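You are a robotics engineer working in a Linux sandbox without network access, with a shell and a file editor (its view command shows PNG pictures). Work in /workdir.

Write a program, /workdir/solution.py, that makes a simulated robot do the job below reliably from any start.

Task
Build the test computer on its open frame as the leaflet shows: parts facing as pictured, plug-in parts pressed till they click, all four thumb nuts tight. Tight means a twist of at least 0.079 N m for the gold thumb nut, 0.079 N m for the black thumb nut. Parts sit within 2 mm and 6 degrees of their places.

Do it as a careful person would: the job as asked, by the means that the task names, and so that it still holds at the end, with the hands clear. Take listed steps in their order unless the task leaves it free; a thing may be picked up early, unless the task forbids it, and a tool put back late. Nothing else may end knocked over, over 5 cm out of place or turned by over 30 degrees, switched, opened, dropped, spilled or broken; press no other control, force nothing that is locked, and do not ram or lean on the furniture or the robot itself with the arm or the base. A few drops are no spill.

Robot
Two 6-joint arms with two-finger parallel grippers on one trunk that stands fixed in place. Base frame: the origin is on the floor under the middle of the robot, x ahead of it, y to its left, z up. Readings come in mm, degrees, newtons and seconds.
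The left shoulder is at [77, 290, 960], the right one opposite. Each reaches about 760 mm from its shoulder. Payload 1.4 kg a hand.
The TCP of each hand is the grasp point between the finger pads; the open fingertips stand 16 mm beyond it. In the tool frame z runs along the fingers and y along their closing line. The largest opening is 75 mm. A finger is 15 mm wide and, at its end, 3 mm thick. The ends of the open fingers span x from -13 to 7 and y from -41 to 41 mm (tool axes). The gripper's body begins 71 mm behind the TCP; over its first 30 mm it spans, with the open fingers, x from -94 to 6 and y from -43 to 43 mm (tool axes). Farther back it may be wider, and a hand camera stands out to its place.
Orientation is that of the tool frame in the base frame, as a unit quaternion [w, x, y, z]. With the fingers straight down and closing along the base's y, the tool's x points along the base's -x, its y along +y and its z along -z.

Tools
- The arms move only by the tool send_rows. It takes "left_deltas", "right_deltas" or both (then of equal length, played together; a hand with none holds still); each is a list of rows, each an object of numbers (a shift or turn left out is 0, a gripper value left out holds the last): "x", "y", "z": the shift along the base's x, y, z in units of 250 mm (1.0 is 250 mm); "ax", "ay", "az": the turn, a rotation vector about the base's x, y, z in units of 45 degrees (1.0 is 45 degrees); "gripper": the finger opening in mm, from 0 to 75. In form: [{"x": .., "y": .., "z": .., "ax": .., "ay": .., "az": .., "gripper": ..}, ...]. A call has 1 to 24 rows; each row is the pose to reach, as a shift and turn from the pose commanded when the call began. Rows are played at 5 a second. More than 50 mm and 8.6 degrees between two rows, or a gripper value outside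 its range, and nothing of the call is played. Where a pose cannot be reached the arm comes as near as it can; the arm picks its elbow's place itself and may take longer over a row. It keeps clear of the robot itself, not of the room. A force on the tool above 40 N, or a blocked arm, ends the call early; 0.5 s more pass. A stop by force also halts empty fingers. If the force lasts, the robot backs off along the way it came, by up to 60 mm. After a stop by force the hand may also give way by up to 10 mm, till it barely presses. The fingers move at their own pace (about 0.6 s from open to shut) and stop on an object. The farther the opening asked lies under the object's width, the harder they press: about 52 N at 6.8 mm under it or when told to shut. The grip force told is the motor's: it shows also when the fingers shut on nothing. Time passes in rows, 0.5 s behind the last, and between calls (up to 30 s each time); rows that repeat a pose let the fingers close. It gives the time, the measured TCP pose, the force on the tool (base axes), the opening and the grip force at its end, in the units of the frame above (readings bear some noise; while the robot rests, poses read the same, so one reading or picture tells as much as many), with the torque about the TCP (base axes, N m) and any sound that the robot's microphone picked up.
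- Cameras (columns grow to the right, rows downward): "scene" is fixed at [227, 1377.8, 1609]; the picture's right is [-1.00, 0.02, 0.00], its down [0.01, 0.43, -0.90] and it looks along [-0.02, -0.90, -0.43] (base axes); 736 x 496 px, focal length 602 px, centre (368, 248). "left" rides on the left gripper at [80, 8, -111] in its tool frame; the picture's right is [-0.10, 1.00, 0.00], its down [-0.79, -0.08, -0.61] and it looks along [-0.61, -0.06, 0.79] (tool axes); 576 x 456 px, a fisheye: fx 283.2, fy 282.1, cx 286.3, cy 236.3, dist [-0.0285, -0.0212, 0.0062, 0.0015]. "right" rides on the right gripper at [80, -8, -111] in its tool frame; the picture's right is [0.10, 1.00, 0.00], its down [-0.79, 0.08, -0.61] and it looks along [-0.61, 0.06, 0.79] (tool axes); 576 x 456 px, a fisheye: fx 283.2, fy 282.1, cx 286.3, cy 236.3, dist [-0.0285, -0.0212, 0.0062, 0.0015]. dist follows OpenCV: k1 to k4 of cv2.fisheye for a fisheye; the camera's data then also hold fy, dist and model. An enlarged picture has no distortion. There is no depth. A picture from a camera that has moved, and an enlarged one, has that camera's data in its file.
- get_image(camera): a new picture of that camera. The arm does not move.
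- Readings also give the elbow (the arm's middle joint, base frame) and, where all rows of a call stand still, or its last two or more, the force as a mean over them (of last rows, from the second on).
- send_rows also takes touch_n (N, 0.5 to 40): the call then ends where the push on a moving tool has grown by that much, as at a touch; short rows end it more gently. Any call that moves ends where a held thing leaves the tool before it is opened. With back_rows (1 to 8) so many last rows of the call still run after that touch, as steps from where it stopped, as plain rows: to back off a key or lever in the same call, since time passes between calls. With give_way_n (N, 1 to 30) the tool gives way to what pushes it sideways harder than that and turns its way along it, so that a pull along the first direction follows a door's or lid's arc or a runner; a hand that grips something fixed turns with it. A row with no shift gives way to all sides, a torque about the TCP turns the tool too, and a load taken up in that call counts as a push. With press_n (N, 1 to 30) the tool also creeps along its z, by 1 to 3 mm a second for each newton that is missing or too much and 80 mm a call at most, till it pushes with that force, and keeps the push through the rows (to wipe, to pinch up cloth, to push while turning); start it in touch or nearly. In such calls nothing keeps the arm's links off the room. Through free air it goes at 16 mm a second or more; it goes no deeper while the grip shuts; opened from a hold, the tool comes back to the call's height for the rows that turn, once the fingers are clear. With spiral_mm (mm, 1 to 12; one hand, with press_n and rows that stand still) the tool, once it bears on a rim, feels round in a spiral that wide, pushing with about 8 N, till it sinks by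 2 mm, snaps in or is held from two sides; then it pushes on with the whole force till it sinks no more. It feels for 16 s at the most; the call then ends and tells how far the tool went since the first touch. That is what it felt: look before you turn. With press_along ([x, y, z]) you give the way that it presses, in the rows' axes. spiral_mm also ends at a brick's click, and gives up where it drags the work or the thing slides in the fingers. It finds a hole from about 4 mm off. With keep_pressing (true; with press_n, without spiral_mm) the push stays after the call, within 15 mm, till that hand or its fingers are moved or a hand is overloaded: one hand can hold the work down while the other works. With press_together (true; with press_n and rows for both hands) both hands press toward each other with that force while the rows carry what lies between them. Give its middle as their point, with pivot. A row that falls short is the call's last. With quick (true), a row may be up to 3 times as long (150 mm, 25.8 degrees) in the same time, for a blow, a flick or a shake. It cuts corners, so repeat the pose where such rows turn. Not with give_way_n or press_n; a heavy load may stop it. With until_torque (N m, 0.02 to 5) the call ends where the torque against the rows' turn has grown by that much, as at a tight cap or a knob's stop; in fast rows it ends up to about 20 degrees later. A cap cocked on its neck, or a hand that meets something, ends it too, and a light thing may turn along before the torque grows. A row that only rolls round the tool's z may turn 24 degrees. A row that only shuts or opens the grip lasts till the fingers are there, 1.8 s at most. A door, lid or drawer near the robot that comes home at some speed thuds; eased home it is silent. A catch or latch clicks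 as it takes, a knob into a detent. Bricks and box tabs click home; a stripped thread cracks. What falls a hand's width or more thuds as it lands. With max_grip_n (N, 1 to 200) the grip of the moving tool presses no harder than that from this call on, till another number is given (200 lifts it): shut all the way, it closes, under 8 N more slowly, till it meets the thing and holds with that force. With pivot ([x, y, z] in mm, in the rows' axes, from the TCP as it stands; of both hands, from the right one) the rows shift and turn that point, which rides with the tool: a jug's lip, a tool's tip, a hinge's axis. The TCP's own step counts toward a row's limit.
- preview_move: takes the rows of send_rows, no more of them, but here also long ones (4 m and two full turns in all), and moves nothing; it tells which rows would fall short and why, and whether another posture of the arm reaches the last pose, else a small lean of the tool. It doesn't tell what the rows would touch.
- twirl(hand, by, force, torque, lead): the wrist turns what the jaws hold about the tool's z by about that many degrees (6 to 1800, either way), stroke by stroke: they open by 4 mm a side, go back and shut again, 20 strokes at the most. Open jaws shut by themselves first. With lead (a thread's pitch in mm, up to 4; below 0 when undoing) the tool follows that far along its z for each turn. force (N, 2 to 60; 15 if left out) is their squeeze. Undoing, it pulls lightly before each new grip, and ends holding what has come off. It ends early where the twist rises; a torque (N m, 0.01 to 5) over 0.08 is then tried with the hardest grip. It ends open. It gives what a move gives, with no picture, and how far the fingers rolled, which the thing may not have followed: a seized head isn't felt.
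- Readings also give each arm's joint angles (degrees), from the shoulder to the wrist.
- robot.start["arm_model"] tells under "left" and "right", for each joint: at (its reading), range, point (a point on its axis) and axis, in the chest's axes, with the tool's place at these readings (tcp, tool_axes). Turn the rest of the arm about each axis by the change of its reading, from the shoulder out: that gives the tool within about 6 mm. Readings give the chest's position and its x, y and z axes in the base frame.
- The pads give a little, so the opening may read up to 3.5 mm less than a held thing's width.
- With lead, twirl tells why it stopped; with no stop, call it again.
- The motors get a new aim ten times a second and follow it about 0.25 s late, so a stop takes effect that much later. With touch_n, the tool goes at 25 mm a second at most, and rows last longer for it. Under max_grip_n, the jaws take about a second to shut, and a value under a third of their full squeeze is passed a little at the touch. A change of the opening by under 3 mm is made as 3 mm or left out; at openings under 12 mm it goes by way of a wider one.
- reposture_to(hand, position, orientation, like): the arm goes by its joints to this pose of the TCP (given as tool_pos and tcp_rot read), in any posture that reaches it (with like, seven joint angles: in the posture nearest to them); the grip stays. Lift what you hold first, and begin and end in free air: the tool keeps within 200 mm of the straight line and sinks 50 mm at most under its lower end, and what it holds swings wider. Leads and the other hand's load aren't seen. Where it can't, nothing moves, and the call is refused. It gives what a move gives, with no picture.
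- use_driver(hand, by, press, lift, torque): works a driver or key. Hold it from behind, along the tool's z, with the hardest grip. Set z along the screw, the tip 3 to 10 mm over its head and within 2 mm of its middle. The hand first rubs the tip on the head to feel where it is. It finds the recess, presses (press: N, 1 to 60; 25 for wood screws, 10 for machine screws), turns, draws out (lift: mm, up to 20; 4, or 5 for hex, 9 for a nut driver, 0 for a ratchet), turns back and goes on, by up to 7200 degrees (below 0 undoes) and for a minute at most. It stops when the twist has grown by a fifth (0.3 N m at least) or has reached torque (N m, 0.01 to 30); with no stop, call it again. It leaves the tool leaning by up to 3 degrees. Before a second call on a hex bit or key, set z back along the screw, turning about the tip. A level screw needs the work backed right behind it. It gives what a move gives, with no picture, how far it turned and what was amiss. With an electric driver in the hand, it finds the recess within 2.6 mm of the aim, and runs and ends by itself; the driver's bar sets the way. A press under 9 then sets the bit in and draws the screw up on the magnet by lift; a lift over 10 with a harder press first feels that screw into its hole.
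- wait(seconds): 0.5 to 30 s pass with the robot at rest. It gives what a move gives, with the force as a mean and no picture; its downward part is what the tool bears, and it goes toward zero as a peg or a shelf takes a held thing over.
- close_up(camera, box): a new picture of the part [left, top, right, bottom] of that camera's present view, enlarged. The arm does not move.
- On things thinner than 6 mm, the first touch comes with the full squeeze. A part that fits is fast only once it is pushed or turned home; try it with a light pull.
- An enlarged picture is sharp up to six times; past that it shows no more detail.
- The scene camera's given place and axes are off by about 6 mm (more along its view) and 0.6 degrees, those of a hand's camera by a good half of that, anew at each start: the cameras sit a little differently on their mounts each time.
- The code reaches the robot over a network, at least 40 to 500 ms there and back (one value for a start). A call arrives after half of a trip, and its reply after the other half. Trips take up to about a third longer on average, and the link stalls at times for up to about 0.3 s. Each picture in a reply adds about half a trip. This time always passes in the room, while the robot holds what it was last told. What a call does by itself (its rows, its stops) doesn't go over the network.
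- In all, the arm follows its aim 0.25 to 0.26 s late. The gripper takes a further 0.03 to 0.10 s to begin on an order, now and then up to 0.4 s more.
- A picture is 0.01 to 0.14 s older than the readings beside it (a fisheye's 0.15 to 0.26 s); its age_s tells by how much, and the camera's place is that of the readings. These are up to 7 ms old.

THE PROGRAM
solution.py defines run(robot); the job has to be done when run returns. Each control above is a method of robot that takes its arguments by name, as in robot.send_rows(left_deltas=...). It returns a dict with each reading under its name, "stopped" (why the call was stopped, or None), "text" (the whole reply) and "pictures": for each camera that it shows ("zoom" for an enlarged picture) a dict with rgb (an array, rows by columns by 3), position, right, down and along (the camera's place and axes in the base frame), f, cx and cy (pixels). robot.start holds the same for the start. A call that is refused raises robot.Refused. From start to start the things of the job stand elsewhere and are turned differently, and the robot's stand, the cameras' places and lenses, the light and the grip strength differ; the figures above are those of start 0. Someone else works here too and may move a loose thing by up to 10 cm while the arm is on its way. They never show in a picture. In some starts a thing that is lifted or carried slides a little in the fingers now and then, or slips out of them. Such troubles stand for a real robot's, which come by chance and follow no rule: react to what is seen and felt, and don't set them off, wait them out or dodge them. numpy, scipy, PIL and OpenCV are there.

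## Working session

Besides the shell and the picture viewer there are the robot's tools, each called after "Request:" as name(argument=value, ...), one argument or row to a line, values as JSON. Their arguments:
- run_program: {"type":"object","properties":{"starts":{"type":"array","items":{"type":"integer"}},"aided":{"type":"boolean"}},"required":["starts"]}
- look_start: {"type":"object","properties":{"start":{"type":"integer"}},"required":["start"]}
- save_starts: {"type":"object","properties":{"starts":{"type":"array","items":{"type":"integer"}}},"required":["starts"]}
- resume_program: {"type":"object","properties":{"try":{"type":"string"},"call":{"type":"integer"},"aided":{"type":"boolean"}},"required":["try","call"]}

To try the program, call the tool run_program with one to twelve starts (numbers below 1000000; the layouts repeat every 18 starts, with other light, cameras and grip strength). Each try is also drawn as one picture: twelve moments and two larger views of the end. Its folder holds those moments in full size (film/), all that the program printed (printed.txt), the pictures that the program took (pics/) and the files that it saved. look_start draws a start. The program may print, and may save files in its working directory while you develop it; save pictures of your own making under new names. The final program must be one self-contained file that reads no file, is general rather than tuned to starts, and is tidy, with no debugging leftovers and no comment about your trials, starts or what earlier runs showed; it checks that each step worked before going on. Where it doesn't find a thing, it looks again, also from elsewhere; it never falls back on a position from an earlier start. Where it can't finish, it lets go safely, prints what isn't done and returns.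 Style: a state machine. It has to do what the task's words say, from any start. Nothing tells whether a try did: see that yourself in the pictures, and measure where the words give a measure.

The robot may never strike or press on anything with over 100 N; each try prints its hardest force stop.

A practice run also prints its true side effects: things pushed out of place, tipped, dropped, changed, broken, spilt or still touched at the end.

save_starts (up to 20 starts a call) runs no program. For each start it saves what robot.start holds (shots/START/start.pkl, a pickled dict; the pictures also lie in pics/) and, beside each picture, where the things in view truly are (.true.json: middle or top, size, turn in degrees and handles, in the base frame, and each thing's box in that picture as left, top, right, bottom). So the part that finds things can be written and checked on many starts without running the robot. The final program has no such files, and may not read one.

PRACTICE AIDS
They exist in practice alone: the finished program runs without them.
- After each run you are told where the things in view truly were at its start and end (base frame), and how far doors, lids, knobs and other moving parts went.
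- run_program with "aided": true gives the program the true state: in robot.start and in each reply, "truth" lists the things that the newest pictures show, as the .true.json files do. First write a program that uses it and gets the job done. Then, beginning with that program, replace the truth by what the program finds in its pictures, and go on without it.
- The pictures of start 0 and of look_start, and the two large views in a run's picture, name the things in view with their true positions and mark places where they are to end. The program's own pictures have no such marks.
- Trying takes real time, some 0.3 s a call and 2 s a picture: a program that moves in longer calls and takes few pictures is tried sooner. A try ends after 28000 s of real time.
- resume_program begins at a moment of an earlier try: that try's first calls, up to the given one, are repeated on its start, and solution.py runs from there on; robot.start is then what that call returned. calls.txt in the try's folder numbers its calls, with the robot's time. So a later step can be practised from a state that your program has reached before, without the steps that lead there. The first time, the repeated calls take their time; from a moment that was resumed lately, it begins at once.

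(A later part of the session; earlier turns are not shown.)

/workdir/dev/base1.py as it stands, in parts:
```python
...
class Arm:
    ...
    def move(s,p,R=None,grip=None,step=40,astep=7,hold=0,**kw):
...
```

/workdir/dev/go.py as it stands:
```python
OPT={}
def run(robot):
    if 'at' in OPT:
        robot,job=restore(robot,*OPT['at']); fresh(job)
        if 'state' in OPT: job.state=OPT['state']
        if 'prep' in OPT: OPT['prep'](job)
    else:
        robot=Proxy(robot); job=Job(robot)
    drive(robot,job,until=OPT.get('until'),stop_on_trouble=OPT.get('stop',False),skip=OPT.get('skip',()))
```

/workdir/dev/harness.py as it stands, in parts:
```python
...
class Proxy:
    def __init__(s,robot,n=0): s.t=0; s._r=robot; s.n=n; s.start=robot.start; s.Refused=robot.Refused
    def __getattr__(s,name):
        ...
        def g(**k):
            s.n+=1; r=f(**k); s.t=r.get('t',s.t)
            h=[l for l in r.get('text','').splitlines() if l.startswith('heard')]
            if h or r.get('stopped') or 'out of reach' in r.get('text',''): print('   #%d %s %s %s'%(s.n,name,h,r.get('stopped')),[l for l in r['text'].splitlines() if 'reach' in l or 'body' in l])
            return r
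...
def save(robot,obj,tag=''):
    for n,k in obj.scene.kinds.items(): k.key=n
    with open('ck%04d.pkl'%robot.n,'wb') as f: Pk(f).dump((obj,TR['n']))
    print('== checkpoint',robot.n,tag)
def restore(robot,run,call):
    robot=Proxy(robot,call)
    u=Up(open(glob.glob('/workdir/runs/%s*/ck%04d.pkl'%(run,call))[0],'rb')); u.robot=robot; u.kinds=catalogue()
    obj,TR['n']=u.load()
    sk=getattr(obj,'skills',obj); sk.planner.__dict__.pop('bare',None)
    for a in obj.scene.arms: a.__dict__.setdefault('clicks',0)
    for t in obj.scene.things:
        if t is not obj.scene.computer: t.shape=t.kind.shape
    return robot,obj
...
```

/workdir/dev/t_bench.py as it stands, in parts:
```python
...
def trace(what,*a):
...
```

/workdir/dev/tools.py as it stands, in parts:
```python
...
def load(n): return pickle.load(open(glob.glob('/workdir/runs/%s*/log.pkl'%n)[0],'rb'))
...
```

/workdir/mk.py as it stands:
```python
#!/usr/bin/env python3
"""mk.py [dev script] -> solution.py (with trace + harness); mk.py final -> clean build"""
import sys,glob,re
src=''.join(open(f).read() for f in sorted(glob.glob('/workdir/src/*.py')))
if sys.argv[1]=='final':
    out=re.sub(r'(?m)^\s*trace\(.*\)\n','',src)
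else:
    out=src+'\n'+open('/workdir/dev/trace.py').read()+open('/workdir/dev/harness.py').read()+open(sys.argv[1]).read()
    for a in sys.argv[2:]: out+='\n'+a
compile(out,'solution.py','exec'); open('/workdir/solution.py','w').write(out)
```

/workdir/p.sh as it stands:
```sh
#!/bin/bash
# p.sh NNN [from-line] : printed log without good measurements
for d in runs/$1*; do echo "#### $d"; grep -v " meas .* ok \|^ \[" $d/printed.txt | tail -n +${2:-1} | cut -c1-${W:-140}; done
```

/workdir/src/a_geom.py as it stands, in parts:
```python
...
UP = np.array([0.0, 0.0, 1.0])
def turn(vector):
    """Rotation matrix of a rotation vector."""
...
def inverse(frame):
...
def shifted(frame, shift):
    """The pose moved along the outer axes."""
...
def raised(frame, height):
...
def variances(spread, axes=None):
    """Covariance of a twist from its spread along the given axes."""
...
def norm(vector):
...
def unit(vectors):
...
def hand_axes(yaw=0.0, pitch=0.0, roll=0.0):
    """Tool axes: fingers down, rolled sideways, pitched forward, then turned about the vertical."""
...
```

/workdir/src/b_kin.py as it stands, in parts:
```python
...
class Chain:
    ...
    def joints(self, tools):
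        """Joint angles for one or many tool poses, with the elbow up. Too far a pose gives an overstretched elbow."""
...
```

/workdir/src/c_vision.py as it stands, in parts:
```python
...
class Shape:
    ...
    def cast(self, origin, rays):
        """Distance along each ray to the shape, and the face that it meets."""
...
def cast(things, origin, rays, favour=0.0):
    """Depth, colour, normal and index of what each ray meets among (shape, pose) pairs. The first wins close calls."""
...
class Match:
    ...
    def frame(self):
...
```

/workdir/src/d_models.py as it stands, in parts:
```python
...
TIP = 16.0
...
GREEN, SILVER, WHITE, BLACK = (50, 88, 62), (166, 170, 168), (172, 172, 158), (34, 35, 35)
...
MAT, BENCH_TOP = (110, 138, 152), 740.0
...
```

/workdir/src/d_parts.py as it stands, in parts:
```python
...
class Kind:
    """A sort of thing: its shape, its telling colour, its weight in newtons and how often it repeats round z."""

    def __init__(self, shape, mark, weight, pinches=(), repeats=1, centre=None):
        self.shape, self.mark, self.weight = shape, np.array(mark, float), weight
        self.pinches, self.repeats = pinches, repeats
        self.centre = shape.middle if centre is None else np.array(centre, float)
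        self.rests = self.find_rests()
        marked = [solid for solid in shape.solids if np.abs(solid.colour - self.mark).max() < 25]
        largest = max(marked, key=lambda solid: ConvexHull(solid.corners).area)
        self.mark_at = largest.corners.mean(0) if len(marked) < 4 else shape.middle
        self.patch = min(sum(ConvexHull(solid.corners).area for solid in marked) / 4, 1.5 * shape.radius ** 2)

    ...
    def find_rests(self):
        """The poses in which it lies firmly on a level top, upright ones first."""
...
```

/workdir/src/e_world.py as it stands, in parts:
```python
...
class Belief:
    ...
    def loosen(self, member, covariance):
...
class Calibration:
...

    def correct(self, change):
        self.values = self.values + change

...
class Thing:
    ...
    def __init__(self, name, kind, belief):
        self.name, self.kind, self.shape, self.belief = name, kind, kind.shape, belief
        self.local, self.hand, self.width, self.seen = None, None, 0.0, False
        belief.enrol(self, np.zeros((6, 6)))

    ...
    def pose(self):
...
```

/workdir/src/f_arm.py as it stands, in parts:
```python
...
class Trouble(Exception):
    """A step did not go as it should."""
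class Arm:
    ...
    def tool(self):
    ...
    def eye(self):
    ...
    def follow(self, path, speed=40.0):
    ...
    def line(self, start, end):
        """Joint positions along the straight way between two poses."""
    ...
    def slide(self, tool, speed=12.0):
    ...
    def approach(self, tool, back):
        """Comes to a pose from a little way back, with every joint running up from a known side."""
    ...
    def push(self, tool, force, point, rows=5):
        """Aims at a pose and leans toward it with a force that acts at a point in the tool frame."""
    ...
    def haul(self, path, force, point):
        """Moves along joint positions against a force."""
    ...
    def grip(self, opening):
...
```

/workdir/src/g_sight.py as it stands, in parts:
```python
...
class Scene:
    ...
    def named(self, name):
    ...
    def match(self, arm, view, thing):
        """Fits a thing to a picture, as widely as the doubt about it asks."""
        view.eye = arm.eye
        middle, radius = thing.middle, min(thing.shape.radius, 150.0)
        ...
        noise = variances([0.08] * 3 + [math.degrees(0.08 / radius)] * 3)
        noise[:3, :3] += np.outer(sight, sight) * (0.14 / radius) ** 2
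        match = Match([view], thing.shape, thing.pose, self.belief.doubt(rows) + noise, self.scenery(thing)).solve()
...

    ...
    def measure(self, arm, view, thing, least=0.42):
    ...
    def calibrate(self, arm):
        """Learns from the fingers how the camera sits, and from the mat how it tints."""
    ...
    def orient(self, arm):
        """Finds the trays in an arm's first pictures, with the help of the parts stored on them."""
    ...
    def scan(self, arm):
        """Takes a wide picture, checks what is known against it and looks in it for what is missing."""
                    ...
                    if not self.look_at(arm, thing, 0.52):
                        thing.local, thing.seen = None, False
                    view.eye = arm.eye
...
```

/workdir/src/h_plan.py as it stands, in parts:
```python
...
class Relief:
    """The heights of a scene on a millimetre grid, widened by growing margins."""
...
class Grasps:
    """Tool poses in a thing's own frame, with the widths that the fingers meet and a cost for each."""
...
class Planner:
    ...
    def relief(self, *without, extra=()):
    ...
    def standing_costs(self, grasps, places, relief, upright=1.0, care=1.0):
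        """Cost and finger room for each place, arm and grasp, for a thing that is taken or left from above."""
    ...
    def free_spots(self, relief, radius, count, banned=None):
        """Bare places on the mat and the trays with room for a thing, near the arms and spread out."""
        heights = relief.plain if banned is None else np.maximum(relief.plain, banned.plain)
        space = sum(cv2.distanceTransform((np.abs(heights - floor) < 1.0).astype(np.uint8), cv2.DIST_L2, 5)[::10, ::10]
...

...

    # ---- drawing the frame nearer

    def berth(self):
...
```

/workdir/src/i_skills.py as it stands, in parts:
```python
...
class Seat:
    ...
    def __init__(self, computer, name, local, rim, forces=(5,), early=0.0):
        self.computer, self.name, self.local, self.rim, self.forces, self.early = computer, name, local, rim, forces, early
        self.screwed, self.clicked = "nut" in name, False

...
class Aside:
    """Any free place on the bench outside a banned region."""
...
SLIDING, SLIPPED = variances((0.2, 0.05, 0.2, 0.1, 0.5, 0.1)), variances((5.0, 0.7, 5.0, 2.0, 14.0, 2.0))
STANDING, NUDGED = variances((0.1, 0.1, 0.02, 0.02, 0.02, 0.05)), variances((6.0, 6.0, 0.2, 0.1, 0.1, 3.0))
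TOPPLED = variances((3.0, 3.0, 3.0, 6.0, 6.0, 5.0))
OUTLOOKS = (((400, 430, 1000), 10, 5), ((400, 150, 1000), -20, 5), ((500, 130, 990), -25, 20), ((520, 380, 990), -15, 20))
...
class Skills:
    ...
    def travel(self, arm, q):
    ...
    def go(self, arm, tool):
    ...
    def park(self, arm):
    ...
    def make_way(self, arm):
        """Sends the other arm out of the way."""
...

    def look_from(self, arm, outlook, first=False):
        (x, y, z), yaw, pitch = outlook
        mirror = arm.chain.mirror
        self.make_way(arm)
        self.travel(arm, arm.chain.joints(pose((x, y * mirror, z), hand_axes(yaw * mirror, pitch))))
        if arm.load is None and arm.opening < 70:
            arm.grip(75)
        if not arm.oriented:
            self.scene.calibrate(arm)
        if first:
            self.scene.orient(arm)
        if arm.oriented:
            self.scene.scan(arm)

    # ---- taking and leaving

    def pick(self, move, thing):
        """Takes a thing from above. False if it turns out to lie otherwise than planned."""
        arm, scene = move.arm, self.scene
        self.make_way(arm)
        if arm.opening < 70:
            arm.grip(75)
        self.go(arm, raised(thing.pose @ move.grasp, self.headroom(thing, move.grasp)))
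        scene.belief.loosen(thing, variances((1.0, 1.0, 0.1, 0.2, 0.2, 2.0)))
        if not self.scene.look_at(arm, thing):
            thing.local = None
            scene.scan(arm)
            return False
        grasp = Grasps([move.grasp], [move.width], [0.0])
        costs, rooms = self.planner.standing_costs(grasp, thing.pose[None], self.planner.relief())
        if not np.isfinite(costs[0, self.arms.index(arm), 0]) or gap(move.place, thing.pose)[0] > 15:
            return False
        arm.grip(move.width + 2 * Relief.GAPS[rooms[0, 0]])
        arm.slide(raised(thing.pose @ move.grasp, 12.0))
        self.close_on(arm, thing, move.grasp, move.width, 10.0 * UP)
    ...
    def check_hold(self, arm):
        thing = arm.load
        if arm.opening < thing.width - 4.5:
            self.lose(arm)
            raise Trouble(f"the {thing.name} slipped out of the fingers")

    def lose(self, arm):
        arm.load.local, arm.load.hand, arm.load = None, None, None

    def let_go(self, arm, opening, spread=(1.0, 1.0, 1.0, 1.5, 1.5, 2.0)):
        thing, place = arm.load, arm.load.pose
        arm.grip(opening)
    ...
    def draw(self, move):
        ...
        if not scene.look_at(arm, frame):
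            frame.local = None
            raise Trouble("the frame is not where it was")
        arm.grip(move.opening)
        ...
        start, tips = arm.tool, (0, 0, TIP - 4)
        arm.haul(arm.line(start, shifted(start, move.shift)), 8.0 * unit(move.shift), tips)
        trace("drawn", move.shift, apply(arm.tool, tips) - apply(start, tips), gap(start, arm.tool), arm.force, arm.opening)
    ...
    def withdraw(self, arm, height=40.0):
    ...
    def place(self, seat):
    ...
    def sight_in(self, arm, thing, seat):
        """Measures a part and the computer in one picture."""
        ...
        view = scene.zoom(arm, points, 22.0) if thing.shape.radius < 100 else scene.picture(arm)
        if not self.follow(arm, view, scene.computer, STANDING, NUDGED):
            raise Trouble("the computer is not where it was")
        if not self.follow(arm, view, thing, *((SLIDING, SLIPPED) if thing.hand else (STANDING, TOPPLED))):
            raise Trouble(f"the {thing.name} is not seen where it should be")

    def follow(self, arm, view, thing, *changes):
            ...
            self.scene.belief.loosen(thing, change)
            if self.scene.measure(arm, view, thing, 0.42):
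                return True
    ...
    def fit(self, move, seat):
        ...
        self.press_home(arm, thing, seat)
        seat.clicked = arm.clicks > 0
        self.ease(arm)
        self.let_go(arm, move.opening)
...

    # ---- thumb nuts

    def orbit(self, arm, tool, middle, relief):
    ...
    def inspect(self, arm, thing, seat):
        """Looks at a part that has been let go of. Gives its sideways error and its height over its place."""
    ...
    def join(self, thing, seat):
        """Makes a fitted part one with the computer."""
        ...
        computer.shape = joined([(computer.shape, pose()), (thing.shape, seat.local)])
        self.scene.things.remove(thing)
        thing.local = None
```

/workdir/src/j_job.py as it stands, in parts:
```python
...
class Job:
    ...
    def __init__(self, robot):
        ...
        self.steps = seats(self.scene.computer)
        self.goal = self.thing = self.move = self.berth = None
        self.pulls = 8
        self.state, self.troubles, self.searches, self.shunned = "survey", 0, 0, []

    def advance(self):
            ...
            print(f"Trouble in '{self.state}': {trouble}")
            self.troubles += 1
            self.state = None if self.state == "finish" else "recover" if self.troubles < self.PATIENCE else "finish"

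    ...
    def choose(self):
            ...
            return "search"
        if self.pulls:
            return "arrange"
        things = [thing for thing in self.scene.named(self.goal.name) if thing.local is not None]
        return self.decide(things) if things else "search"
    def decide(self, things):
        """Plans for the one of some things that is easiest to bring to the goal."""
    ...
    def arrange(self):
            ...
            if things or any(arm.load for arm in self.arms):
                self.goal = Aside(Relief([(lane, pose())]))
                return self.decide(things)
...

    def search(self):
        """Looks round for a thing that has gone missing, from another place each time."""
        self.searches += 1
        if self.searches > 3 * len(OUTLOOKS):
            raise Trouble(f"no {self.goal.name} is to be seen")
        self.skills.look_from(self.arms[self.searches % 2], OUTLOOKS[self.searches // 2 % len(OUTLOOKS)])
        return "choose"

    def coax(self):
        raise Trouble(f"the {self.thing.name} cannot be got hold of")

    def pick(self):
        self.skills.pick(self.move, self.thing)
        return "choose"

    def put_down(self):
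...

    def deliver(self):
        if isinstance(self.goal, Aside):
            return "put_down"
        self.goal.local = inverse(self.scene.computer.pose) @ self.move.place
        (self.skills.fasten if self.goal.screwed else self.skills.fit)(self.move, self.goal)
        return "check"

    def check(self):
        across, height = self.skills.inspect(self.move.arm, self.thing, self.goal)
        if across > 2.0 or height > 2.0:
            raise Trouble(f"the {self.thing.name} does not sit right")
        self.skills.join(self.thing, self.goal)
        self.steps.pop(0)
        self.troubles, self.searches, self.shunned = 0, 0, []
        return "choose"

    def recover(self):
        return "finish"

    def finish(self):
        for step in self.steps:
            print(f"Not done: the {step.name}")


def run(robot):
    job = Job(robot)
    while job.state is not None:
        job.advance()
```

```bash
cd /workdir && cp -r src old/src_1030 && python3 - <<'E'
import re
def sub(path,a,b,n=1):
    s=open(path).read(); assert s.count(a)>=1,(path,a); open(path,'w').write(s.replace(a,b) if n==0 else s.replace(a,b,n))
open('/workdir/dev/ed.py','w').write('''def sub(path,a,b,n=1):
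    path='/workdir/src/'+[f for f in __import__('os').listdir('/workdir/src') if f.startswith(path)][0] if len(path)==1 else path
    s=open(path).read(); assert s.count(a)>=1,(path,a); assert n==0 or s.count(a)==1,('many',path,a); open(path,'w').write(s.replace(a,b))
def swap(path,start,end,new):
    path='/workdir/src/'+[f for f in __import__('os').listdir('/workdir/src') if f.startswith(path)][0]
    s=open(path).read(); i=s.index(start); j=s.index(end,i+1) if end else len(s); open(path,'w').write(s[:i]+new+s[j:])
''')
exec(open('/workdir/dev/ed.py').read())
sub('g',"(0.14 / radius) ** 2","(0.14 / radius + 1.0 / radius ** 2) ** 2")
sub('e',"self.local, self.hand, self.width, self.seen = None, None, 0.0, False","self.local, self.hand, self.width, self.seen, self.last = None, None, 0.0, False, None")
sub('e','''    def correct(self, change):
        if self.local''','''    def forget(self):
        self.last, self.local, self.hand, self.seen = self.middle, None, None, False

    def correct(self, change):
        if self.local''')
sub('g',"thing.local, thing.seen = None, False","thing.forget()")
sub('i','''            thing.local = None
            scene.scan(arm)''','''            thing.forget()''')
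sub('i','''            frame.local = None
            raise''','''            frame.forget()
            raise''')
sub('i','''frame):
            frame.local = None''','''frame):
            frame.forget()''')
swap('i','    def look_from(','    # ---- taking','''    def look_from(self, arm, outlook, first=False):
        (x, y, z), yaw, pitch = outlook
        mirror = arm.chain.mirror
        self.make_way(arm)
        self.travel(arm, arm.chain.joints(pose((x, y * mirror, z), hand_axes(yaw * mirror, pitch))))
        if arm.load is None and arm.opening < 70:
            arm.grip(75)
        if not arm.oriented:
            self.scene.calibrate(arm)
        if first:
            self.scene.orient(arm)
        if arm.oriented:
            self.scene.scan(arm)

    def look_over(self, point, swing=0.0):
        """Scans the surroundings of a point with the nearer hand."""
        arm = min(self.arms, key=lambda arm: norm((point - arm.chain.base)[:2]))
        way = (point - arm.chain.base) * (1, 1, 0)
        x, y, _ = arm.chain.base + unit(way) * np.clip(norm(way), 330, 500)
        yaw, pitch = math.degrees(math.atan2(way[1], way[0])) + swing, np.interp(norm(way), (420, 600), (5, 22))
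        self.look_from(arm, ((max(x, 330), y * arm.chain.mirror, BENCH_TOP + 195), yaw * arm.chain.mirror, pitch))

    def get_clear(self, arm):
        """Brings a hand up out of whatever it was at, and finds out whether it still holds its load."""
        if arm.load is not None:
            arm.grip(0)
            if arm.opening < arm.load.width - 4.5:
                self.lose(arm)
        if arm.load is None and 3 < arm.opening < 70:
            arm.grip(arm.opening + 5)
        if arm.tool[2, 3] < BENCH_TOP + 185:
            self.withdraw(arm, 45.0)

''')
swap('i','    def lose(','    def let_go','''    def lose(self, arm):
        arm.load.forget()
        arm.load = None

''')
sub('i','''        if arm.opening < thing.width - 4.5:
            self.lose(arm)
''','''        if arm.opening < thing.width - 4.5:
''')
sub('i',"self.scene.measure(arm, view, thing, 0.42)","self.scene.measure(arm, view, thing, 0.34 if thing.hand and thing.shape.radius < 20 else 0.42)")
sub('i','''        if not self.follow(arm, view, scene.computer, STANDING, NUDGED):
            raise Trouble("the computer is not where it was")
        if not self.follow(arm, view, thing, *((SLIDING, SLIPPED) if thing.hand else (STANDING, TOPPLED))):
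            raise''','''        if not self.follow(arm, view, scene.computer, STANDING, NUDGED):
            raise Trouble("the computer is not where it was")
        if not self.follow(arm, view, thing, *((SLIDING, SLIPPED) if thing.hand else (STANDING, TOPPLED))):
            raise''')
sub('i','''        arm.haul(arm.line(start, shifted(start, move.shift)), 8.0 * unit(move.shift), tips)''','''        arm.haul(arm.line(start, shifted(start, move.shift)), 15.0 * unit(move.shift), tips)''')
sub('i','''        self.scene.things.remove(thing)
''','''        computer.kind = Kind(computer.shape, GREEN, 0.0, rests=[pose()])
        self.scene.things.remove(thing)
''')
sub('src/d_parts.py',"repeats=1, centre=None):","repeats=1, centre=None, rests=None):")
sub('src/d_parts.py',"self.rests = self.find_rests()","self.rests = rests or self.find_rests()")
sub('i','''    # ---- thumb nuts
''','''    def press(self, thing, seat):
        """Presses a part that stands in its socket with the fingertips until it clicks."""
        arm, grasp, opening = self.planner.prod(thing)
        self.make_way(arm)
        self.go(arm, raised(thing.pose @ grasp, 25.0))
        self.sight_in(arm, thing, seat)
        arm.grip(opening)
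        self.settle(arm, lambda: raised(thing.pose @ grasp, 3.0), 8.0 * UP)
        arm.clicks, tips = 0, np.array([0.0, 0.0, TIP])
        arm.slide(raised(thing.pose @ grasp, -1.0), 2.5)
        for force in (6, 14, 21, 27, 32, 35):
            if not arm.clicks:
                arm.push(arm.tool, -force * UP, tips)
                trace("press", force, (inverse(self.place(seat)) @ arm.tool @ inverse(grasp))[:3, 3], arm.force, arm.heard)
        seat.clicked |= arm.clicks > 0
        arm.push(arm.tool, np.zeros(3), tips, 3)
        self.withdraw(arm, 25.0)
        self.scene.belief.loosen(thing, variances((0.5, 0.5, 2.0, 1.0, 1.0, 0.5)))
        return arm

    def settle(self, arm, target, back):
        """Comes to a pose again and again until the hand is close to it."""
        for attempt in range(4):
            arm.approach(target(), back)
            if norm((arm.tool - target())[:2, 3]) < 1.2 + 0.3 * attempt:
                return

    # ---- thumb nuts
''')
sub('h','''    # ---- drawing the frame nearer
''','''    def prod(self, thing):
        """The arm, the tool's pose on a standing part and the opening for pressing on its top."""
        size = np.ptp(thing.shape.corners, axis=0)
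        along = np.eye(3)[int(size[1] >= size[0])]
        opening = 0.35 * size[:2].max() if size[:2].max() > 40 else 0.0
        heights = [150 - thing.shape.cast(np.array([x, y, 150.0]), -UP[None])[0][0] for x in (-3, 0, 3) for y in (-3, 0, 3)]
        frames = [pose(UP * max(heights), turn(along * pitch) @ np.c_[np.cross(flip * along, -UP), flip * along, -UP]) @ pose((0, 0, -TIP))
                  for pitch in range(-30, 31, 10) for flip in (1, -1)]
        lifted = Grasps([raised(frame, 5.0) for frame in frames], [opening] * len(frames), np.zeros(len(frames)))
        costs = self.standing_costs(lifted, thing.pose[None], self.relief(), 4.0)[0][0]
        if not np.isfinite(costs).any():
            raise Trouble(f"the top of the {thing.name} is out of reach")
        side, index = np.unravel_index(costs.argmin(), costs.shape)
        return self.arms[side], frames[index], opening

    # ---- drawing the frame nearer
''')
sub('i','''        self.screwed, self.clicked = "nut" in name, False''','''        self.screwed, self.clicked = "nut" in name, len(forces) == 1''')
sub('i',"seat.clicked = arm.clicks > 0\n        self.ease","seat.clicked |= arm.clicks > 0\n        self.ease")
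swap('j','    def search(','    def coax','''    def search(self):
        """Looks round for a thing that has gone missing: first where it was last, then from another place each time."""
        self.searches += 1
        if self.searches > 24:
            raise Trouble(f"no {self.goal.name} is to be seen")
        missing = [thing.last for thing in (self.scene.computer, *self.scene.named(self.goal.name))
                   if thing.local is None and thing.last is not None]
        if missing and self.searches % 10 in (1, 2):
            self.skills.look_over(missing[0], (0, 50, -50)[self.searches % 3])
        else:
            (x, y, z), yaw, pitch = OUTLOOKS[self.searches // 2 % len(OUTLOOKS)]
            self.skills.look_from(self.arms[self.searches % 2], ((x, y, z - 2 * self.searches), yaw + 2 * self.searches - 20, pitch))
        return "choose"

''')
swap('j','    def deliver(','def run(','''    def deliver(self):
        if isinstance(self.goal, Aside):
            return "put_down"
        self.goal.local, self.hand = inverse(self.scene.computer.pose) @ self.move.place, self.move.arm
        (self.skills.fasten if self.goal.screwed else self.skills.fit)(self.move, self.goal)
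        return "check"

    def check(self):
        across, height = self.skills.inspect(self.hand, self.thing, self.goal)
        if not self.goal.clicked and across < 2.5 and height < self.goal.rim and self.goal.presses:
            return "press"
        if across > 2.0 or height > 2.0:
            raise Trouble(f"the {self.thing.name} does not sit right")
        self.skills.join(self.thing, self.goal)
        self.steps.pop(0)
        self.troubles, self.searches, self.shunned = 0, 0, []
        return "choose"

    def press(self):
        self.goal.presses -= 1
        self.hand = self.skills.press(self.thing, self.goal)
        return "check"

    def recover(self):
        """Gets the hands clear and has the next try go another way."""
        if self.move is not None and self.failed in ("pick", "hand_over", "draw"):
            self.shunned.append((self.move.arm, self.move.grasp))
        for arm in self.arms:
            self.skills.get_clear(arm)
        self.start_afresh = self.troubles % 2 == 0
        return "choose"

    def finish(self):
        for step in self.steps:
            print(f"Not done: the {step.name}")
        for arm in self.arms:
            self.skills.park(arm)


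''')
sub('i',"self.clicked = \"nut\" in name, len(forces) == 1","self.clicked, self.presses = \"nut\" in name, len(forces) == 1, 2")
sub('j','''            self.troubles += 1
''','''            self.troubles, self.failed = self.troubles + 1, self.state
''')
sub('j','''        if self.pulls:
            return "arrange"
''','''        if self.start_afresh and any(arm.load for arm in self.arms):
            self.goal = Aside(None)
            return self.decide([])
        self.start_afresh = False
        if self.pulls:
            return "arrange"
''')
sub('j','''        self.goal = self.thing = self.move = self.berth = None
        self.pulls = 8
''','''        self.goal = self.thing = self.move = self.hand = self.berth = self.failed = None
        self.pulls, self.start_afresh = 8, False
''')
sub('h',"heights = relief.plain if banned is None","heights = relief.plain if banned is None")
sub('j',"self.goal = Aside(Relief([(lane, pose())]))","self.goal = Aside(Relief([(lane, pose())]))")
# harness
sub('dev/harness.py',"s.n+=1; r=f(**k); s.t=r.get('t',s.t)","s.n+=1; r=f(**k); s.t=r.get('t',s.t); s.text=r.get('text','')")
sub('dev/harness.py',"s.t=0; s._r=robot;","s.t=0; s.text=robot.start.get('text',''); s._r=robot;")
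sub('dev/harness.py',"    print('== checkpoint'","    open('ck%04d.txt'%robot.n,'w').write(robot.text)\n    print('== checkpoint'")
sub('dev/harness.py',"    for a in obj.scene.arms: a.__dict__.setdefault('clicks',0)\n","""    for o,d in [(obj,dict(failed=None,start_afresh=False,hand=None))]+[(t,dict(last=None)) for t in obj.scene.things]+EXTRA(obj):
        for k,v in d.items(): o.__dict__.setdefault(k,v)
""")
open('dev/harness.py','a').write('''
def EXTRA(job): return []
def which(robot,options):
    """the (run, call) among some that this resumed start is"""
    best=None
    for run,call in options:
        lines=open(glob.glob('/workdir/runs/%s*/calls.txt'%run)[0]).read().splitlines()
        t=[float(l.split()[1]) for l in lines if l.split()[0]==str(call)]
        f=glob.glob('/workdir/runs/%s*/ck%04d.txt'%(run,call))
        if 't' in robot.start and t: d=abs(robot.start['t']-t[0])
        elif f:
            import difflib; d=1-difflib.SequenceMatcher(None,open(f[0]).read(),robot.start.get('text','')).ratio()
        else: d=50
        if best is None or d<best[0]: best=d,run,call
    print('resuming',best); return best[1:]
''')
sub('dev/go.py',"restore(robot,*OPT['at'])","restore(robot,*(which(robot,OPT['at']) if isinstance(OPT['at'],list) else OPT['at']))")
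E
head -3 runs/039_start7/calls.txt; ./mk.py dev/go.py "OPT.update(at=[('039_start7',249),('039_start10',75)],until=lambda j: len(j.steps)<13 or j.troubles>2)"
```

```text
1 2.4 s send_rows
2 4.4 s send_rows
3 6.3 s send_rows
```

Request:
resume_program(
  try="039_start7",
  call=249,
)

```text
start 7: the program ran to its end; ended at 1029 s after 175 calls; force stops 0; side effects: wpc cpu is still touched; picture: runs/040_start7/film.png
truly, at the start (base frame, mm): open test frame middle [629.0, 186.0, 756.0], turned -81.0 degrees; bare mainboard middle [615.0, 445.0, 776.0], turned -90.0 degrees; desktop processor middle [465.0, 501.0, 758.0], turned -90.0 degrees; contact frame middle [475.0, 408.0, 759.0], turned -89.0 degrees; gold thumb nut middle [472.0, 283.0, 747.0], turned 124.0 degrees; black thumb nut middle [484.0, 238.0, 747.0], turned 176.0 degrees; purple memory module middle [449.0, -60.0, 760.0], turned -90.0 degrees; gold thumb nut middle [392.0, 433.0, 747.0], turned -131.0 degrees; black thumb nut middle [440.0, 205.0, 747.0], turned -49.0 degrees; purple memory module middle [490.0, -60.0, 760.0], turned -90.0 degrees; chipset heat sink middle [412.0, 83.0, 749.0], turned 3.0 degrees; start button module middle [414.0, -208.0, 748.0], turned 95.0 degrees; plug-in power module middle [470.0, -177.0, 763.0], turned -90.0 degrees; tower cooler middle [579.0, -35.0, 774.0], turned -103.0 degrees; cooler fan middle [524.0, -262.0, 755.0], turned -127.0 degrees; slim graphics card middle [615.0, -180.0, 783.0], turned -90.0 degrees
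truly, at the end (base frame, mm): open test frame middle [520.0, 192.0, 756.0], turned -86.0 degrees; bare mainboard middle [519.0, 212.0, 777.0], turned -86.0 degrees; desktop processor middle [535.0, 202.0, 815.0], turned -86.0 degrees; contact frame middle [475.0, 408.0, 759.0], turned -89.0 degrees; gold thumb nut middle [436.0, 285.0, 770.0], turned -27.0 degrees; black thumb nut middle [401.0, 465.0, 747.0], turned 172.0 degrees; purple memory module middle [449.0, -60.0, 760.0], turned -90.0 degrees; gold thumb nut middle [446.0, 129.0, 770.0], turned -151.0 degrees; black thumb nut middle [401.0, 395.0, 747.0], turned -54.0 degrees; purple memory module middle [490.0, -60.0, 760.0], turned -90.0 degrees; chipset heat sink middle [396.0, 562.0, 749.0], turned 45.0 degrees; start button module middle [414.0, -208.0, 748.0], turned 95.0 degrees; plug-in power module middle [470.0, -177.0, 763.0], turned -90.0 degrees; tower cooler middle [579.0, -35.0, 774.0], turned -103.0 degrees; cooler fan middle [524.0, -262.0, 755.0], turned -127.0 degrees; slim graphics card middle [615.0, -180.0, 783.0], turned -90.0 degrees
r [1.87 0.47] [2.29 2.69] [0.5 1.  3.4] 
bear 4.0 [1.49 1.05] [2.05 2.16] [-1.5 -0.6  1.5] 
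stir [1.47 0.94] [1.7  1.82] [ 0.2 -0.3  4.6] 
108 meas frame         ok  q0.59 s0.60 c0.57 n317 su0.7 tw[ 0.1 -0.1 -0.1 -0.  -0.   0. ] @[518.9 195.7 739.9]
109 meas processor     ok  q0.69 s0.74 c0.64 n646 su0.7 tw[ 0.   0.1 -0.1  0.4 -0.  -0. ] @[535.9 203.7 769.8]
hover [ 1.45 -1.17] 4.29 4.43 [-0.   -0.31  0.37  0.14  0.32  0.06]
hover [0.49 0.65] 5.17 5.36 [ 0.13  0.12 -0.18  0.24  0.12  0.17]
lower [1.14 0.75] [2.13 2.45] [-0.3 -0.5  3.2] 
bear 4.0 [0.86 1.01] [2.22 2.35] [-0.3 -0.4  2.2] 
stir [1.28 1.3 ] [1.87 2.21] [ 0.7 -0.5  5.1] 
110 meas frame         ok  q0.60 s0.59 c0.60 n314 su1.1 tw[ 0.1  0.4 -0.1  0.  -0.  -0. ] @[518.9 196.1 739.9]
111 meas processor     ok  q0.72 s0.80 c0.64 n608 su0.7 tw[ 0.  -0.  -0.1 -0.3 -0.1 -0.1] @[536.8 204.5 771.1]
hover [ 2.46 -0.6 ] 5.44 5.74 [ 0.02 -0.34  0.81 -0.34 -0.02 -0.35]
hover [-1.26  0.4 ] 4.45 4.65 [ 0.02  0.02 -0.12 -0.17  0.02 -0.23]
hover [0.27 0.48] 6.0 6.12 [ 0.07  0.16 -0.05  0.02  0.04  0.3 ]
lower [-1.21  0.58] [2.17 2.34] [-1.3  0.8  2.1] 
bear 4.0 [-1.44  1.38] [1.7  2.01] [0.8 0.8 2.9] 
stir [-0.95  1.59] [1.72 1.93] [1.  0.3 3.6] 
112 meas frame         ok  q0.58 s0.59 c0.57 n318 su0.4 tw[-0.   0.1 -0.  -0.  -0.   0. ] @[518.7 195.9 740. ]
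113 meas processor     ok  q0.71 s0.79 c0.63 n642 su0.2 tw[-0.   0.  -0.1 -0.1 -0.   0. ] @[535.4 204.1 771.3]
hover [ 1.07 -0.93] 5.7 5.92 [-0.04 -0.03  0.25 -0.03  0.08  0.19]
hover [-1.04  0.64] 3.63 3.89 [ 0.05 -0.21  0.13 -0.25 -0.    0.15]
hover [1.15 0.17] 3.04 3.13 [ 0.03 -0.27  0.07  0.29  0.02 -0.29]
lower [1.23 0.48] [2.6  2.77] [0.6 0.7 3.2] 
bear 4.0 [0.62 0.18] [2.11 2.25] [-0.5  0.7  2.7] 
stir [0.87 0.56] [2.04 2.29] [1.8 0.1 4.7] 
114 meas frame         ok  q0.59 s0.60 c0.58 n341 su0.7 tw[ 0.2 -0.1  0.2 -0.  -0.  -0. ] @[519.  195.7 740.3]
115 meas processor     ok  q0.68 s0.71 c0.64 n628 su0.9 tw[-0.  -0.   0.1  0.3 -0.1  0. ] @[534.1 205.3 767.7]
hover [-0.35  0.56] 1.87 2.26 [-0.02 -0.09 -0.44  0.6  -0.15 -0.16]
lower [ 0.24 -0.08] [2.01 2.24] [-1.2  0.2  2. ] 
bear 4.0 [-0.13  0.52] [1.75 1.81] [0.  0.1 3.1] 
stir [-0.54  1.58] [1.65 2.24] [-0.3 -0.3  2.1] 
Trouble in 'deliver': the processor does not go into its place
== checkpoint 422 recover processor t=1024 real=938
choose processor
== checkpoint 424 coax processor t=1028 real=950
Trouble in 'coax': the processor cannot be got hold of
== checkpoint 424 recover processor t=1028 real=950
```

Request:
resume_program(
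  try="039_start10",
  call=75,
)

```text
start 10: the program ran to its end; ended at 683 s after 247 calls; force stops 0; side effects: wpc sink on the floor; picture: runs/041_start10/film.png
truly, at the start (base frame, mm): open test frame middle [507.0, 146.0, 756.0], turned -88.0 degrees; bare mainboard middle [515.0, 395.0, 776.0], turned -90.0 degrees; desktop processor middle [365.0, 455.0, 758.0], turned -90.0 degrees; contact frame middle [365.0, 360.0, 759.0], turned -90.0 degrees; gold thumb nut middle [434.0, 0.0, 747.0], turned -12.0 degrees; black thumb nut middle [321.0, 263.0, 747.0], turned -99.0 degrees; purple memory module middle [349.0, -110.0, 760.0], turned -90.0 degrees; gold thumb nut middle [364.0, 230.0, 747.0], turned -158.0 degrees; black thumb nut middle [362.0, 23.0, 747.0], turned 85.0 degrees; purple memory module middle [390.0, -110.0, 760.0], turned -90.0 degrees; chipset heat sink middle [312.0, 23.0, 749.0], turned -159.0 degrees; start button module middle [341.0, 128.0, 748.0], turned -52.0 degrees; plug-in power module middle [370.0, -227.0, 763.0], turned -90.0 degrees; tower cooler middle [577.0, -315.0, 767.0], turned 15.0 degrees; cooler fan middle [507.0, -39.0, 784.0], turned -54.0 degrees; slim graphics card middle [515.0, -230.0, 783.0], turned -90.0 degrees
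truly, at the end (base frame, mm): 
.3  94.1 773.7]
hover [0.36 0.18] 11.09 11.09 [ 0.01  0.27 -0.16 -0.    0.19  0.12]
lower [ 1.48 -1.41] [6.35 6.35] [-0.8  0.7  3.2] 
bear 4.0 [ 1.34 -1.37] [6.54 6.54] [1.4 0.3 3.4] 
stir [-0.84  0.24] [3.76 3.76] [0.9 1.1 1.1] 
start nut -120 3.6 4.43 [-0.9  0.3 -7. ]
strokes -1.0 230
stroke 0.37 0.0 12.7 [ 0.26 -0.27 -0.81] 
stroke 0.24 0.02 12.5 [0.47 0.12 0.42] 
stroke 0.58 0.01 12.7 [0.76 0.11 1.6 ] 
stroke 0.46 -0.01 12.7 [-0.15 -0.48  0.37] 
stroke 0.3 0.05 12.5 [ 0.35 -0.17  0.68] 
stroke 0.74 0.03 12.7 [0.85 0.12 0.28] 
stroke 0.34 -0.01 12.7 [ 0.06  0.02 -0.11] 
stroke 0.66 0.06 12.5 [ 1.06  0.62 -0.31] 
stroke 1.38 0.16 13.0 [ 0.04 -0.49 -0.69] 
stroke 1.54 0.16 12.5 [ 0.54 -0.1  -0.3 ] 
== checkpoint 299 check gold nut t=641 real=811
078 meas frame         ok  q0.69 s0.61 c0.79 n486 su3.5 tw[ 1.2 -0.5  0.   0.5  0.1 -0.3] @[437.9 149.  740.1]
079 meas gold nut      ok  q0.72 s0.63 c0.82 n366 su1.6 tw[ 0.7  0.5  1.8 -0.7 -0.5 -0.5] @[357.2  95.  764.3]
inspect [ 0.08 -0.35] 0.28 0.28
choose processor pick left 5.56 53.4 [ 0.  0. -1.] [360.76 459.59 756.  ]
== checkpoint 301 pick processor t=642 real=813
080 meas processor     ok  q0.78 s0.74 c0.81 n947 su0.6 tw[ 0.6  0.4  0.  -0.2 -0.1 -0.1] @[361.4 459.9 756. ]
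081 meas processor     ok  q0.71 s0.74 c0.67 n970 su0.9 tw[-0.   0.5 -0.5 -0.1 -0.  -0. ] @[360.9 460.3 755.5]
close_on miss [ 0.33 -0.42  0.28]
gripped 38.7 40.0
choose processor deliver left 4.19 45.4 [-0.    0.01 -1.  ] [453.38 156.53 765.66]
== checkpoint 310 deliver processor t=662 real=833
082 meas frame         ok  q0.63 s0.61 c0.66 n293 su2.4 tw[ 0.7  0.7 -0.6 -0.2 -0.2 -0.2] @[437.8 149.9 739.5]
083 meas processor     ok  q0.74 s0.85 c0.65 n562 su0.2 tw[-0.   0.2  0.1  0.2 -0.1  0. ] @[452.9 155.3 785.4]
084 meas frame         ok  q0.62 s0.62 c0.62 n317 su1.6 tw[ 0.2  0.2  0.3 -0.1 -0.1  0. ] @[437.2 149.6 740.4]
085 meas processor     ok  q0.68 s0.75 c0.61 n623 su0.2 tw[ 0.   0.  -0.1  0.  -0.   0. ] @[453.2 156.8 770.6]
hover [-0.38  0.15] 4.95 5.03 [ 0.1   0.06 -0.   -0.01  0.16  0.46]
lower [ 0.41 -0.18] [1.28 1.32] [0.1 0.4 2. ] 
lower [0.48 0.07] [1.26 1.33] [-0.6 -1.   1.9] 
bear 5 [0.13 0.78] [0.98 1.09] [-1.6 -0.1  2.9] 
== checkpoint 320 check processor t=681 real=875
086 meas frame         ok  q0.60 s0.62 c0.57 n530 su0.8 tw[ 0.4 -0.3 -0.1 -0.1 -0.1  0. ] @[437.5 149.2 740. ]
087 meas processor     ok  q0.74 s0.81 c0.68 n635 su1.3 tw[-0.8 -0.3 -1.3 -0.4 -0.3 -0. ] @[453.1 156.7 765.7]
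inspect [-0.37 -0.33] 0.35 0.82
```

```bash
ls /workdir/runs | tail -3
```

```text
039_start7
040_start7
041_start10
```

```bash
cd /workdir && ./p.sh 041_start10 | grep -v "close_on\|^stroke " | head -90; ./p.sh 040_start7 | head -75 | cut -c1-110
```

```text
#### runs/041_start10
resuming (0.0, '039_start10', 75)
== checkpoint 75 recover heat sink t=0 real=0
== checkpoint 77 arrange heat sink t=94 real=3
choose gold nut pick left 1.89 26.9 [ 0.  0. -1.] [359.5  234.03 740.04]
== checkpoint 77 pick gold nut t=94 real=7
gripped 12.7 13.5
== checkpoint 86 arrange gold nut t=114 real=24
choose gold nut deliver left 0.38 26.9 [ 0.   -0.01 -1.  ] [350.   540.   740.02]
== checkpoint 86 deliver gold nut t=114 real=25
== checkpoint 86 put_down gold nut t=114 real=25
   #92 send_rows ['heard: thud'] None []
   #93 send_rows ['heard: thud'] None []
== checkpoint 93 arrange gold nut t=129 real=43
choose black nut pick left 1.9 26.9 [-0.  0. -1.] [317.26 267.24 740.02]
== checkpoint 93 pick black nut t=129 real=46
gripped 12.7 13.5
== checkpoint 103 arrange black nut t=148 real=64
choose black nut deliver left 0.33 26.9 [-0.01  0.   -1.  ] [310.   540.   740.02]
== checkpoint 103 deliver black nut t=148 real=65
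== checkpoint 103 put_down black nut t=148 real=65
== checkpoint 110 arrange black nut t=162 real=82
choose black nut pick left 2.0 26.9 [-0.  0. -1.] [359.03  26.7  740.03]
== checkpoint 110 pick black nut t=162 real=84
gripped 12.7 13.5
== checkpoint 120 arrange black nut t=183 real=102
choose black nut deliver left 0.39 26.9 [ 0.  0. -1.] [300.     0.   740.02]
== checkpoint 120 deliver black nut t=183 real=102
== checkpoint 120 put_down black nut t=183 real=102
== checkpoint 127 arrange black nut t=195 real=117
choose gold nut pick left 3.43 22.9 [ 0.24 -0.08 -0.97] [429.23   5.7  740.03]
== checkpoint 127 pick gold nut t=195 real=118
gripped 13.0 13.5
== checkpoint 139 arrange gold nut t=219 real=141
choose gold nut deliver left 0.51 26.9 [ 0.26 -0.06 -0.96] [400.   420.   744.02]
== checkpoint 139 deliver gold nut t=219 real=142
== checkpoint 139 put_down gold nut t=219 real=142
== checkpoint 146 arrange gold nut t=234 real=166
choose button pick left 7.39 29.4 [-0. -0. -1.] [330.23 141.07 747.99]
== checkpoint 146 pick button t=234 real=166
gripped 15.1 16.0
== checkpoint 155 arrange button t=250 real=182
choose button deliver left 6.41 29.4 [-0.  0. -1.] [382.54 547.46 748.  ]
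== checkpoint 155 deliver button t=250 real=183
== checkpoint 155 put_down button t=250 real=183
== checkpoint 162 arrange button t=265 real=203
pull (71.97912849067956, 0.09941183835748148) left [-65.   0.   0.] [-78.  -58.   29.1]
== checkpoint 162 draw button t=265 real=203
gripped 8.3 8.5
drawn [-65.   0.   0.] [-74.63   6.17  -0.23] (74.4112412565801, 2.7272744969854843) [12.6  0.4 -0.1] 8.6
== checkpoint 176 arrange button t=292 real=237
choose mainboard pick left 6.07 36.7 [-0.    0.26 -0.97] [510.5  399.93 761.5 ]
== checkpoint 176 pick mainboard t=292 real=238
gripped 26.8 27.3
choose mainboard deliver left 1.35 40.7 [ 0.01  0.26 -0.97] [436.57 169.35 762.19]
== checkpoint 184 deliver mainboard t=306 real=254
hover [-2.62 -0.52] 11.28 12.77 [-0.06  0.07 -0.02 -0.48  0.13 -0.04]
hover [ 1.21 -0.58] 11.51 11.92 [ 0.01 -0.07  0.08  0.13 -0.09  0.15]
hover [-1.27  0.61] 10.76 11.78 [ 0.08  0.2  -0.41  0.18  0.22  0.14]
hover [-0.88 -0.36] 11.84 12.29 [-0.09  0.2  -0.28  0.16  0.05 -0.11]
lower [-0.98 -1.1 ] [4.57 6.09] [-0.7  0.5 -1.9] 
lower [ 1.04 -0.24] [0.21 2.03] [ 0.   0.  -0.4] 
bear 5 [ 1.01 -0.85] [-0.31  0.75] [-1.1  1.6  1.5] 
== checkpoint 197 check mainboard t=332 real=290
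inspect [ 0.48 -0.29] -0.46 1.16
choose gold nut pick left 2.88 26.9 [ 0.  0. -1.] [401.59 419.44 744.02]
== checkpoint 199 pick gold nut t=333 real=294
gripped 12.7 13.5
choose gold nut deliver left 0.67 26.9 [-0.  0. -1.] [362.5  251.56 762.45]
== checkpoint 207 deliver gold nut t=348 real=312
hover [ 1.21 -0.52] 9.43 9.43 [ 0.29 -0.08 -0.02  0.18  0.3   0.39]
hover [ 0.21 -0.15] 10.22 10.22 [-0.13  0.16 -0.2   0.24 -0.35 -0.37]
lower [-0.48  1.06] [5.58 5.58] [-0.2  0.1  2.7] 
bear 4.0 [-0.05  0.9 ] [5.61 5.61] [1.5 0.5 3.3] 
stir [-0.41  0.17] [5.53 5.53] [ 0.9 -0.8  2.3] 
hover [-0.62  0.41] 9.19 9.19 [ 0.09  0.01 -0.36  0.44  0.43  0.31]
lower [-1.01 -0.15] [5.71 5.71] [ 0.  -0.4  2.1] 
bear 4.0 [-0.76 -0.29] [5.7 5.7] [-0.9  1.4  3. ] 
stir [ 0.81 -0.97] [3.2 3.2] [0.1 1.3 1.5] 
start nut -120 3.17 3.92 [-0.1 -0.1 -7.6]
strokes -1.0 230
== checkpoint 250 check gold nut t=488 real=549
inspect [0.29 0.3 ] -0.13 -0.13
choose gold nut pick left 3.04 26.9 [ 0.  0. -1.] [349.67 540.6  740.02]
== checkpoint 252 pick gold nut t=490 real=553
gripped 12.7 13.5
choose gold nut deliver left 0.83 26.9 [-0.  0. -1.] [356.55  94.7  762.53]
== checkpoint 262 deliver gold nut t=514 real=577
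hover [0.36 0.18] 11.09 11.09 [ 0.01  0.27 -0.16 -0.    0.19  0.12]
lower [ 1.48 -1.41] [6.35 6.35] [-0.8  0.7  3.2] 
#### runs/040_start7
resuming (0.0, '039_start7', 249)
== checkpoint 249 deliver gold nut t=0 real=0
hover [0.13 1.22] 10.73 10.73 [ 0.01  0.13  0.09 -0.04  0.02  0.03]
hover [-0.77 -0.17] 10.19 10.19 [ 0.03  0.09 -0.15  0.11 -0.26 -0.33]
lower [ 0.36 -1.12] [5.19 5.19] [-1.   0.5  0. ] 
start nut -120 2.18 3.41 [ 0.8  1.1 -7.5]
strokes -1.0 220
stroke 0.11 0.03 12.8 [ 0.77 -0.69  0.48] 
stroke 0.36 -0.01 12.6 [ 0.33 -0.7   0.59] 
stroke 0.27 -0.01 12.8 [ 0.2  -1.38  0.49] 
stroke 0.48 0.01 12.8 [ 0.82 -0.23  0.61] 
stroke 0.56 0.01 12.6 [ 0.29 -1.38  0.78] 
stroke 0.43 -0.02 12.8 [0.38 0.09 0.6 ] 
stroke -0.0 0.02 12.8 [0.59 0.38 0.01] 
stroke 0.75 0.05 12.8 [ 0.61 -1.31  0.9 ] 
stroke 0.43 -0.01 12.8 [ 0.5  -0.71  0.31] 
stroke 2.15 0.25 12.8 [ 1.16 -0.16  1.01] 
== checkpoint 285 check gold nut t=615 real=203
inspect [0.03 0.03] 0.54 0.54
choose gold nut pick left 3.33 26.9 [-0.01 -0.   -1.  ] [392.55 436.8  740.05]
== checkpoint 287 pick gold nut t=617 real=207
close_on miss [-0.01 -0.59 -1.61]
close_on miss [-0.36  0.14  1.85]
close_on miss [-0.17  0.55 -0.94]
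gripped 12.6 13.5
choose gold nut deliver left 1.12 26.9 [-0. -0. -1.] [444.81 134.62 762.76]
== checkpoint 297 deliver gold nut t=642 real=230
hover [-0.78  0.07] 10.73 10.73 [-0.25  0.32 -0.39  0.21 -0.32 -0.05]
lower [ 0.35 -0.14] [5.34 5.34] [-1.   0.5 -0.3] 
start nut -110 4.35 5.9 [ 1.6  0.3 -5.7]
strokes -1.0 220
stroke 0.32 0.0 12.8 [1.16 0.41 0.55] 
stroke 0.39 0.01 12.8 [ 0.15 -0.47  0.37] 
stroke 0.37 0.01 12.8 [ 0.77  0.41 -0.04] 
stroke 0.66 0.02 12.9 [1.04 0.21 0.27] 
stroke 0.52 0.02 12.8 [ 0.85 -0.08 -0.24] 
stroke 0.49 0.02 12.8 [1.15 0.5  0.47] 
stroke 0.4 0.03 12.9 [ 0.65  0.13 -0.34] 
stroke 0.69 0.07 12.8 [ 0.85  0.01 -0.93] 
stroke 0.55 0.04 12.8 [1.11 0.22 0.28] 
stroke 1.36 0.18 12.6 [0.63 0.51 0.36] 
stroke 1.26 0.11 12.6 [ 0.43  0.15 -0.27] 
stroke 1.16 0.17 12.6 [0.82 0.21 0.77] 
stroke 0.96 0.13 12.6 [ 0.64 -0.06  0.14] 
stroke 1.51 0.1 12.8 [ 0.94 -0.1   0.45] 
== checkpoint 340 check gold nut t=801 real=491
inspect [-0.19  0.13] 0.53 0.53
choose processor pick left 5.69 53.4 [ 0.01  0.   -1.  ] [464.98 505.05 755.94]
== checkpoint 342 pick processor t=802 real=493
close_on miss [ 0.01 -0.74 -1.08]
close_on miss [ 0.29 -1.7  -0.26]
close_on miss [0.29 1.23 2.14]
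close_on miss [-0.1  -0.37  1.45]
gripped 38.8 40.0
choose processor deliver left 4.05 45.4 [-0.01 -0.   -1.  ] [534.59 206.33 765.59]
== checkpoint 354 deliver processor t=834 real=521
093 meas frame         BAD q0.42 s0.34 c0.51 n316 su2.6 tw[-0.6  0.7 -0.2  0.1  0.1 -0.1] @[518.5 198.2 739.9]
hover [1.99 1.34] 5.8 6.0 [ 0.06 -0.22  0.59 -0.33  0.25  0.02]
hover [1.59 0.13] 4.86 5.15 [-0.02 -0.09  0.23  0.12 -0.2  -0.03]
hover [-1.07 -0.79] 5.03 5.11 [-0.06  0.18 -0.32  0.18  0.08  0.33]
lower [-1.47  0.19] [2.28 2.31] [-1.   0.9  2.2] 
bear 4.0 [-1.97  0.04] [1.87 2.11] [-1.6  1.2  3.3] 
stir [-0.96  0.51] [1.55 1.92] [0.  0.2 3.7] 
hover [0.52 0.07] 4.43 4.56 [-0.01  0.06 -0.18  0.38 -0.01 -0.09]
lower [-1.11  0.88] [1.96 2.27] [-2.  -0.2  1.3] 
bear 4.0 [-1.13  1.5 ] [1.73 2.26] [-0.1  0.4  2.8] 
stir [-0.67  1.54] [1.71 2.03] [ 0.4 -0.4  4.4] 
hover [-0.32  1.03] 5.25 5.43 [ 0.19  0.12 -0.08 -0.1   0.15 -0.22]
hover [ 0.82 -1.04] 4.3 4.55 [-0.15  0.01 -0.12  0.4  -0.12 -0.06]
hover [0.54 0.08] 5.63 5.79 [ 0.01  0.17 -0.13  0.17 -0.03  0.02]
lower [0.98 0.29] [1.95 2.09] [-1.1  0.2  2. ] 
bear 4.0 [0.77 0.72] [1.74 1.91] [-1.6  0.3  1.5] 
stir [1.62 0.96] [1.48 1.73] [0.6 0.1 3.7] 
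hover [0.95 0.25] 4.76 4.84 [ 0.01 -0.14  0.16  0.04  0.03 -0.13]
```

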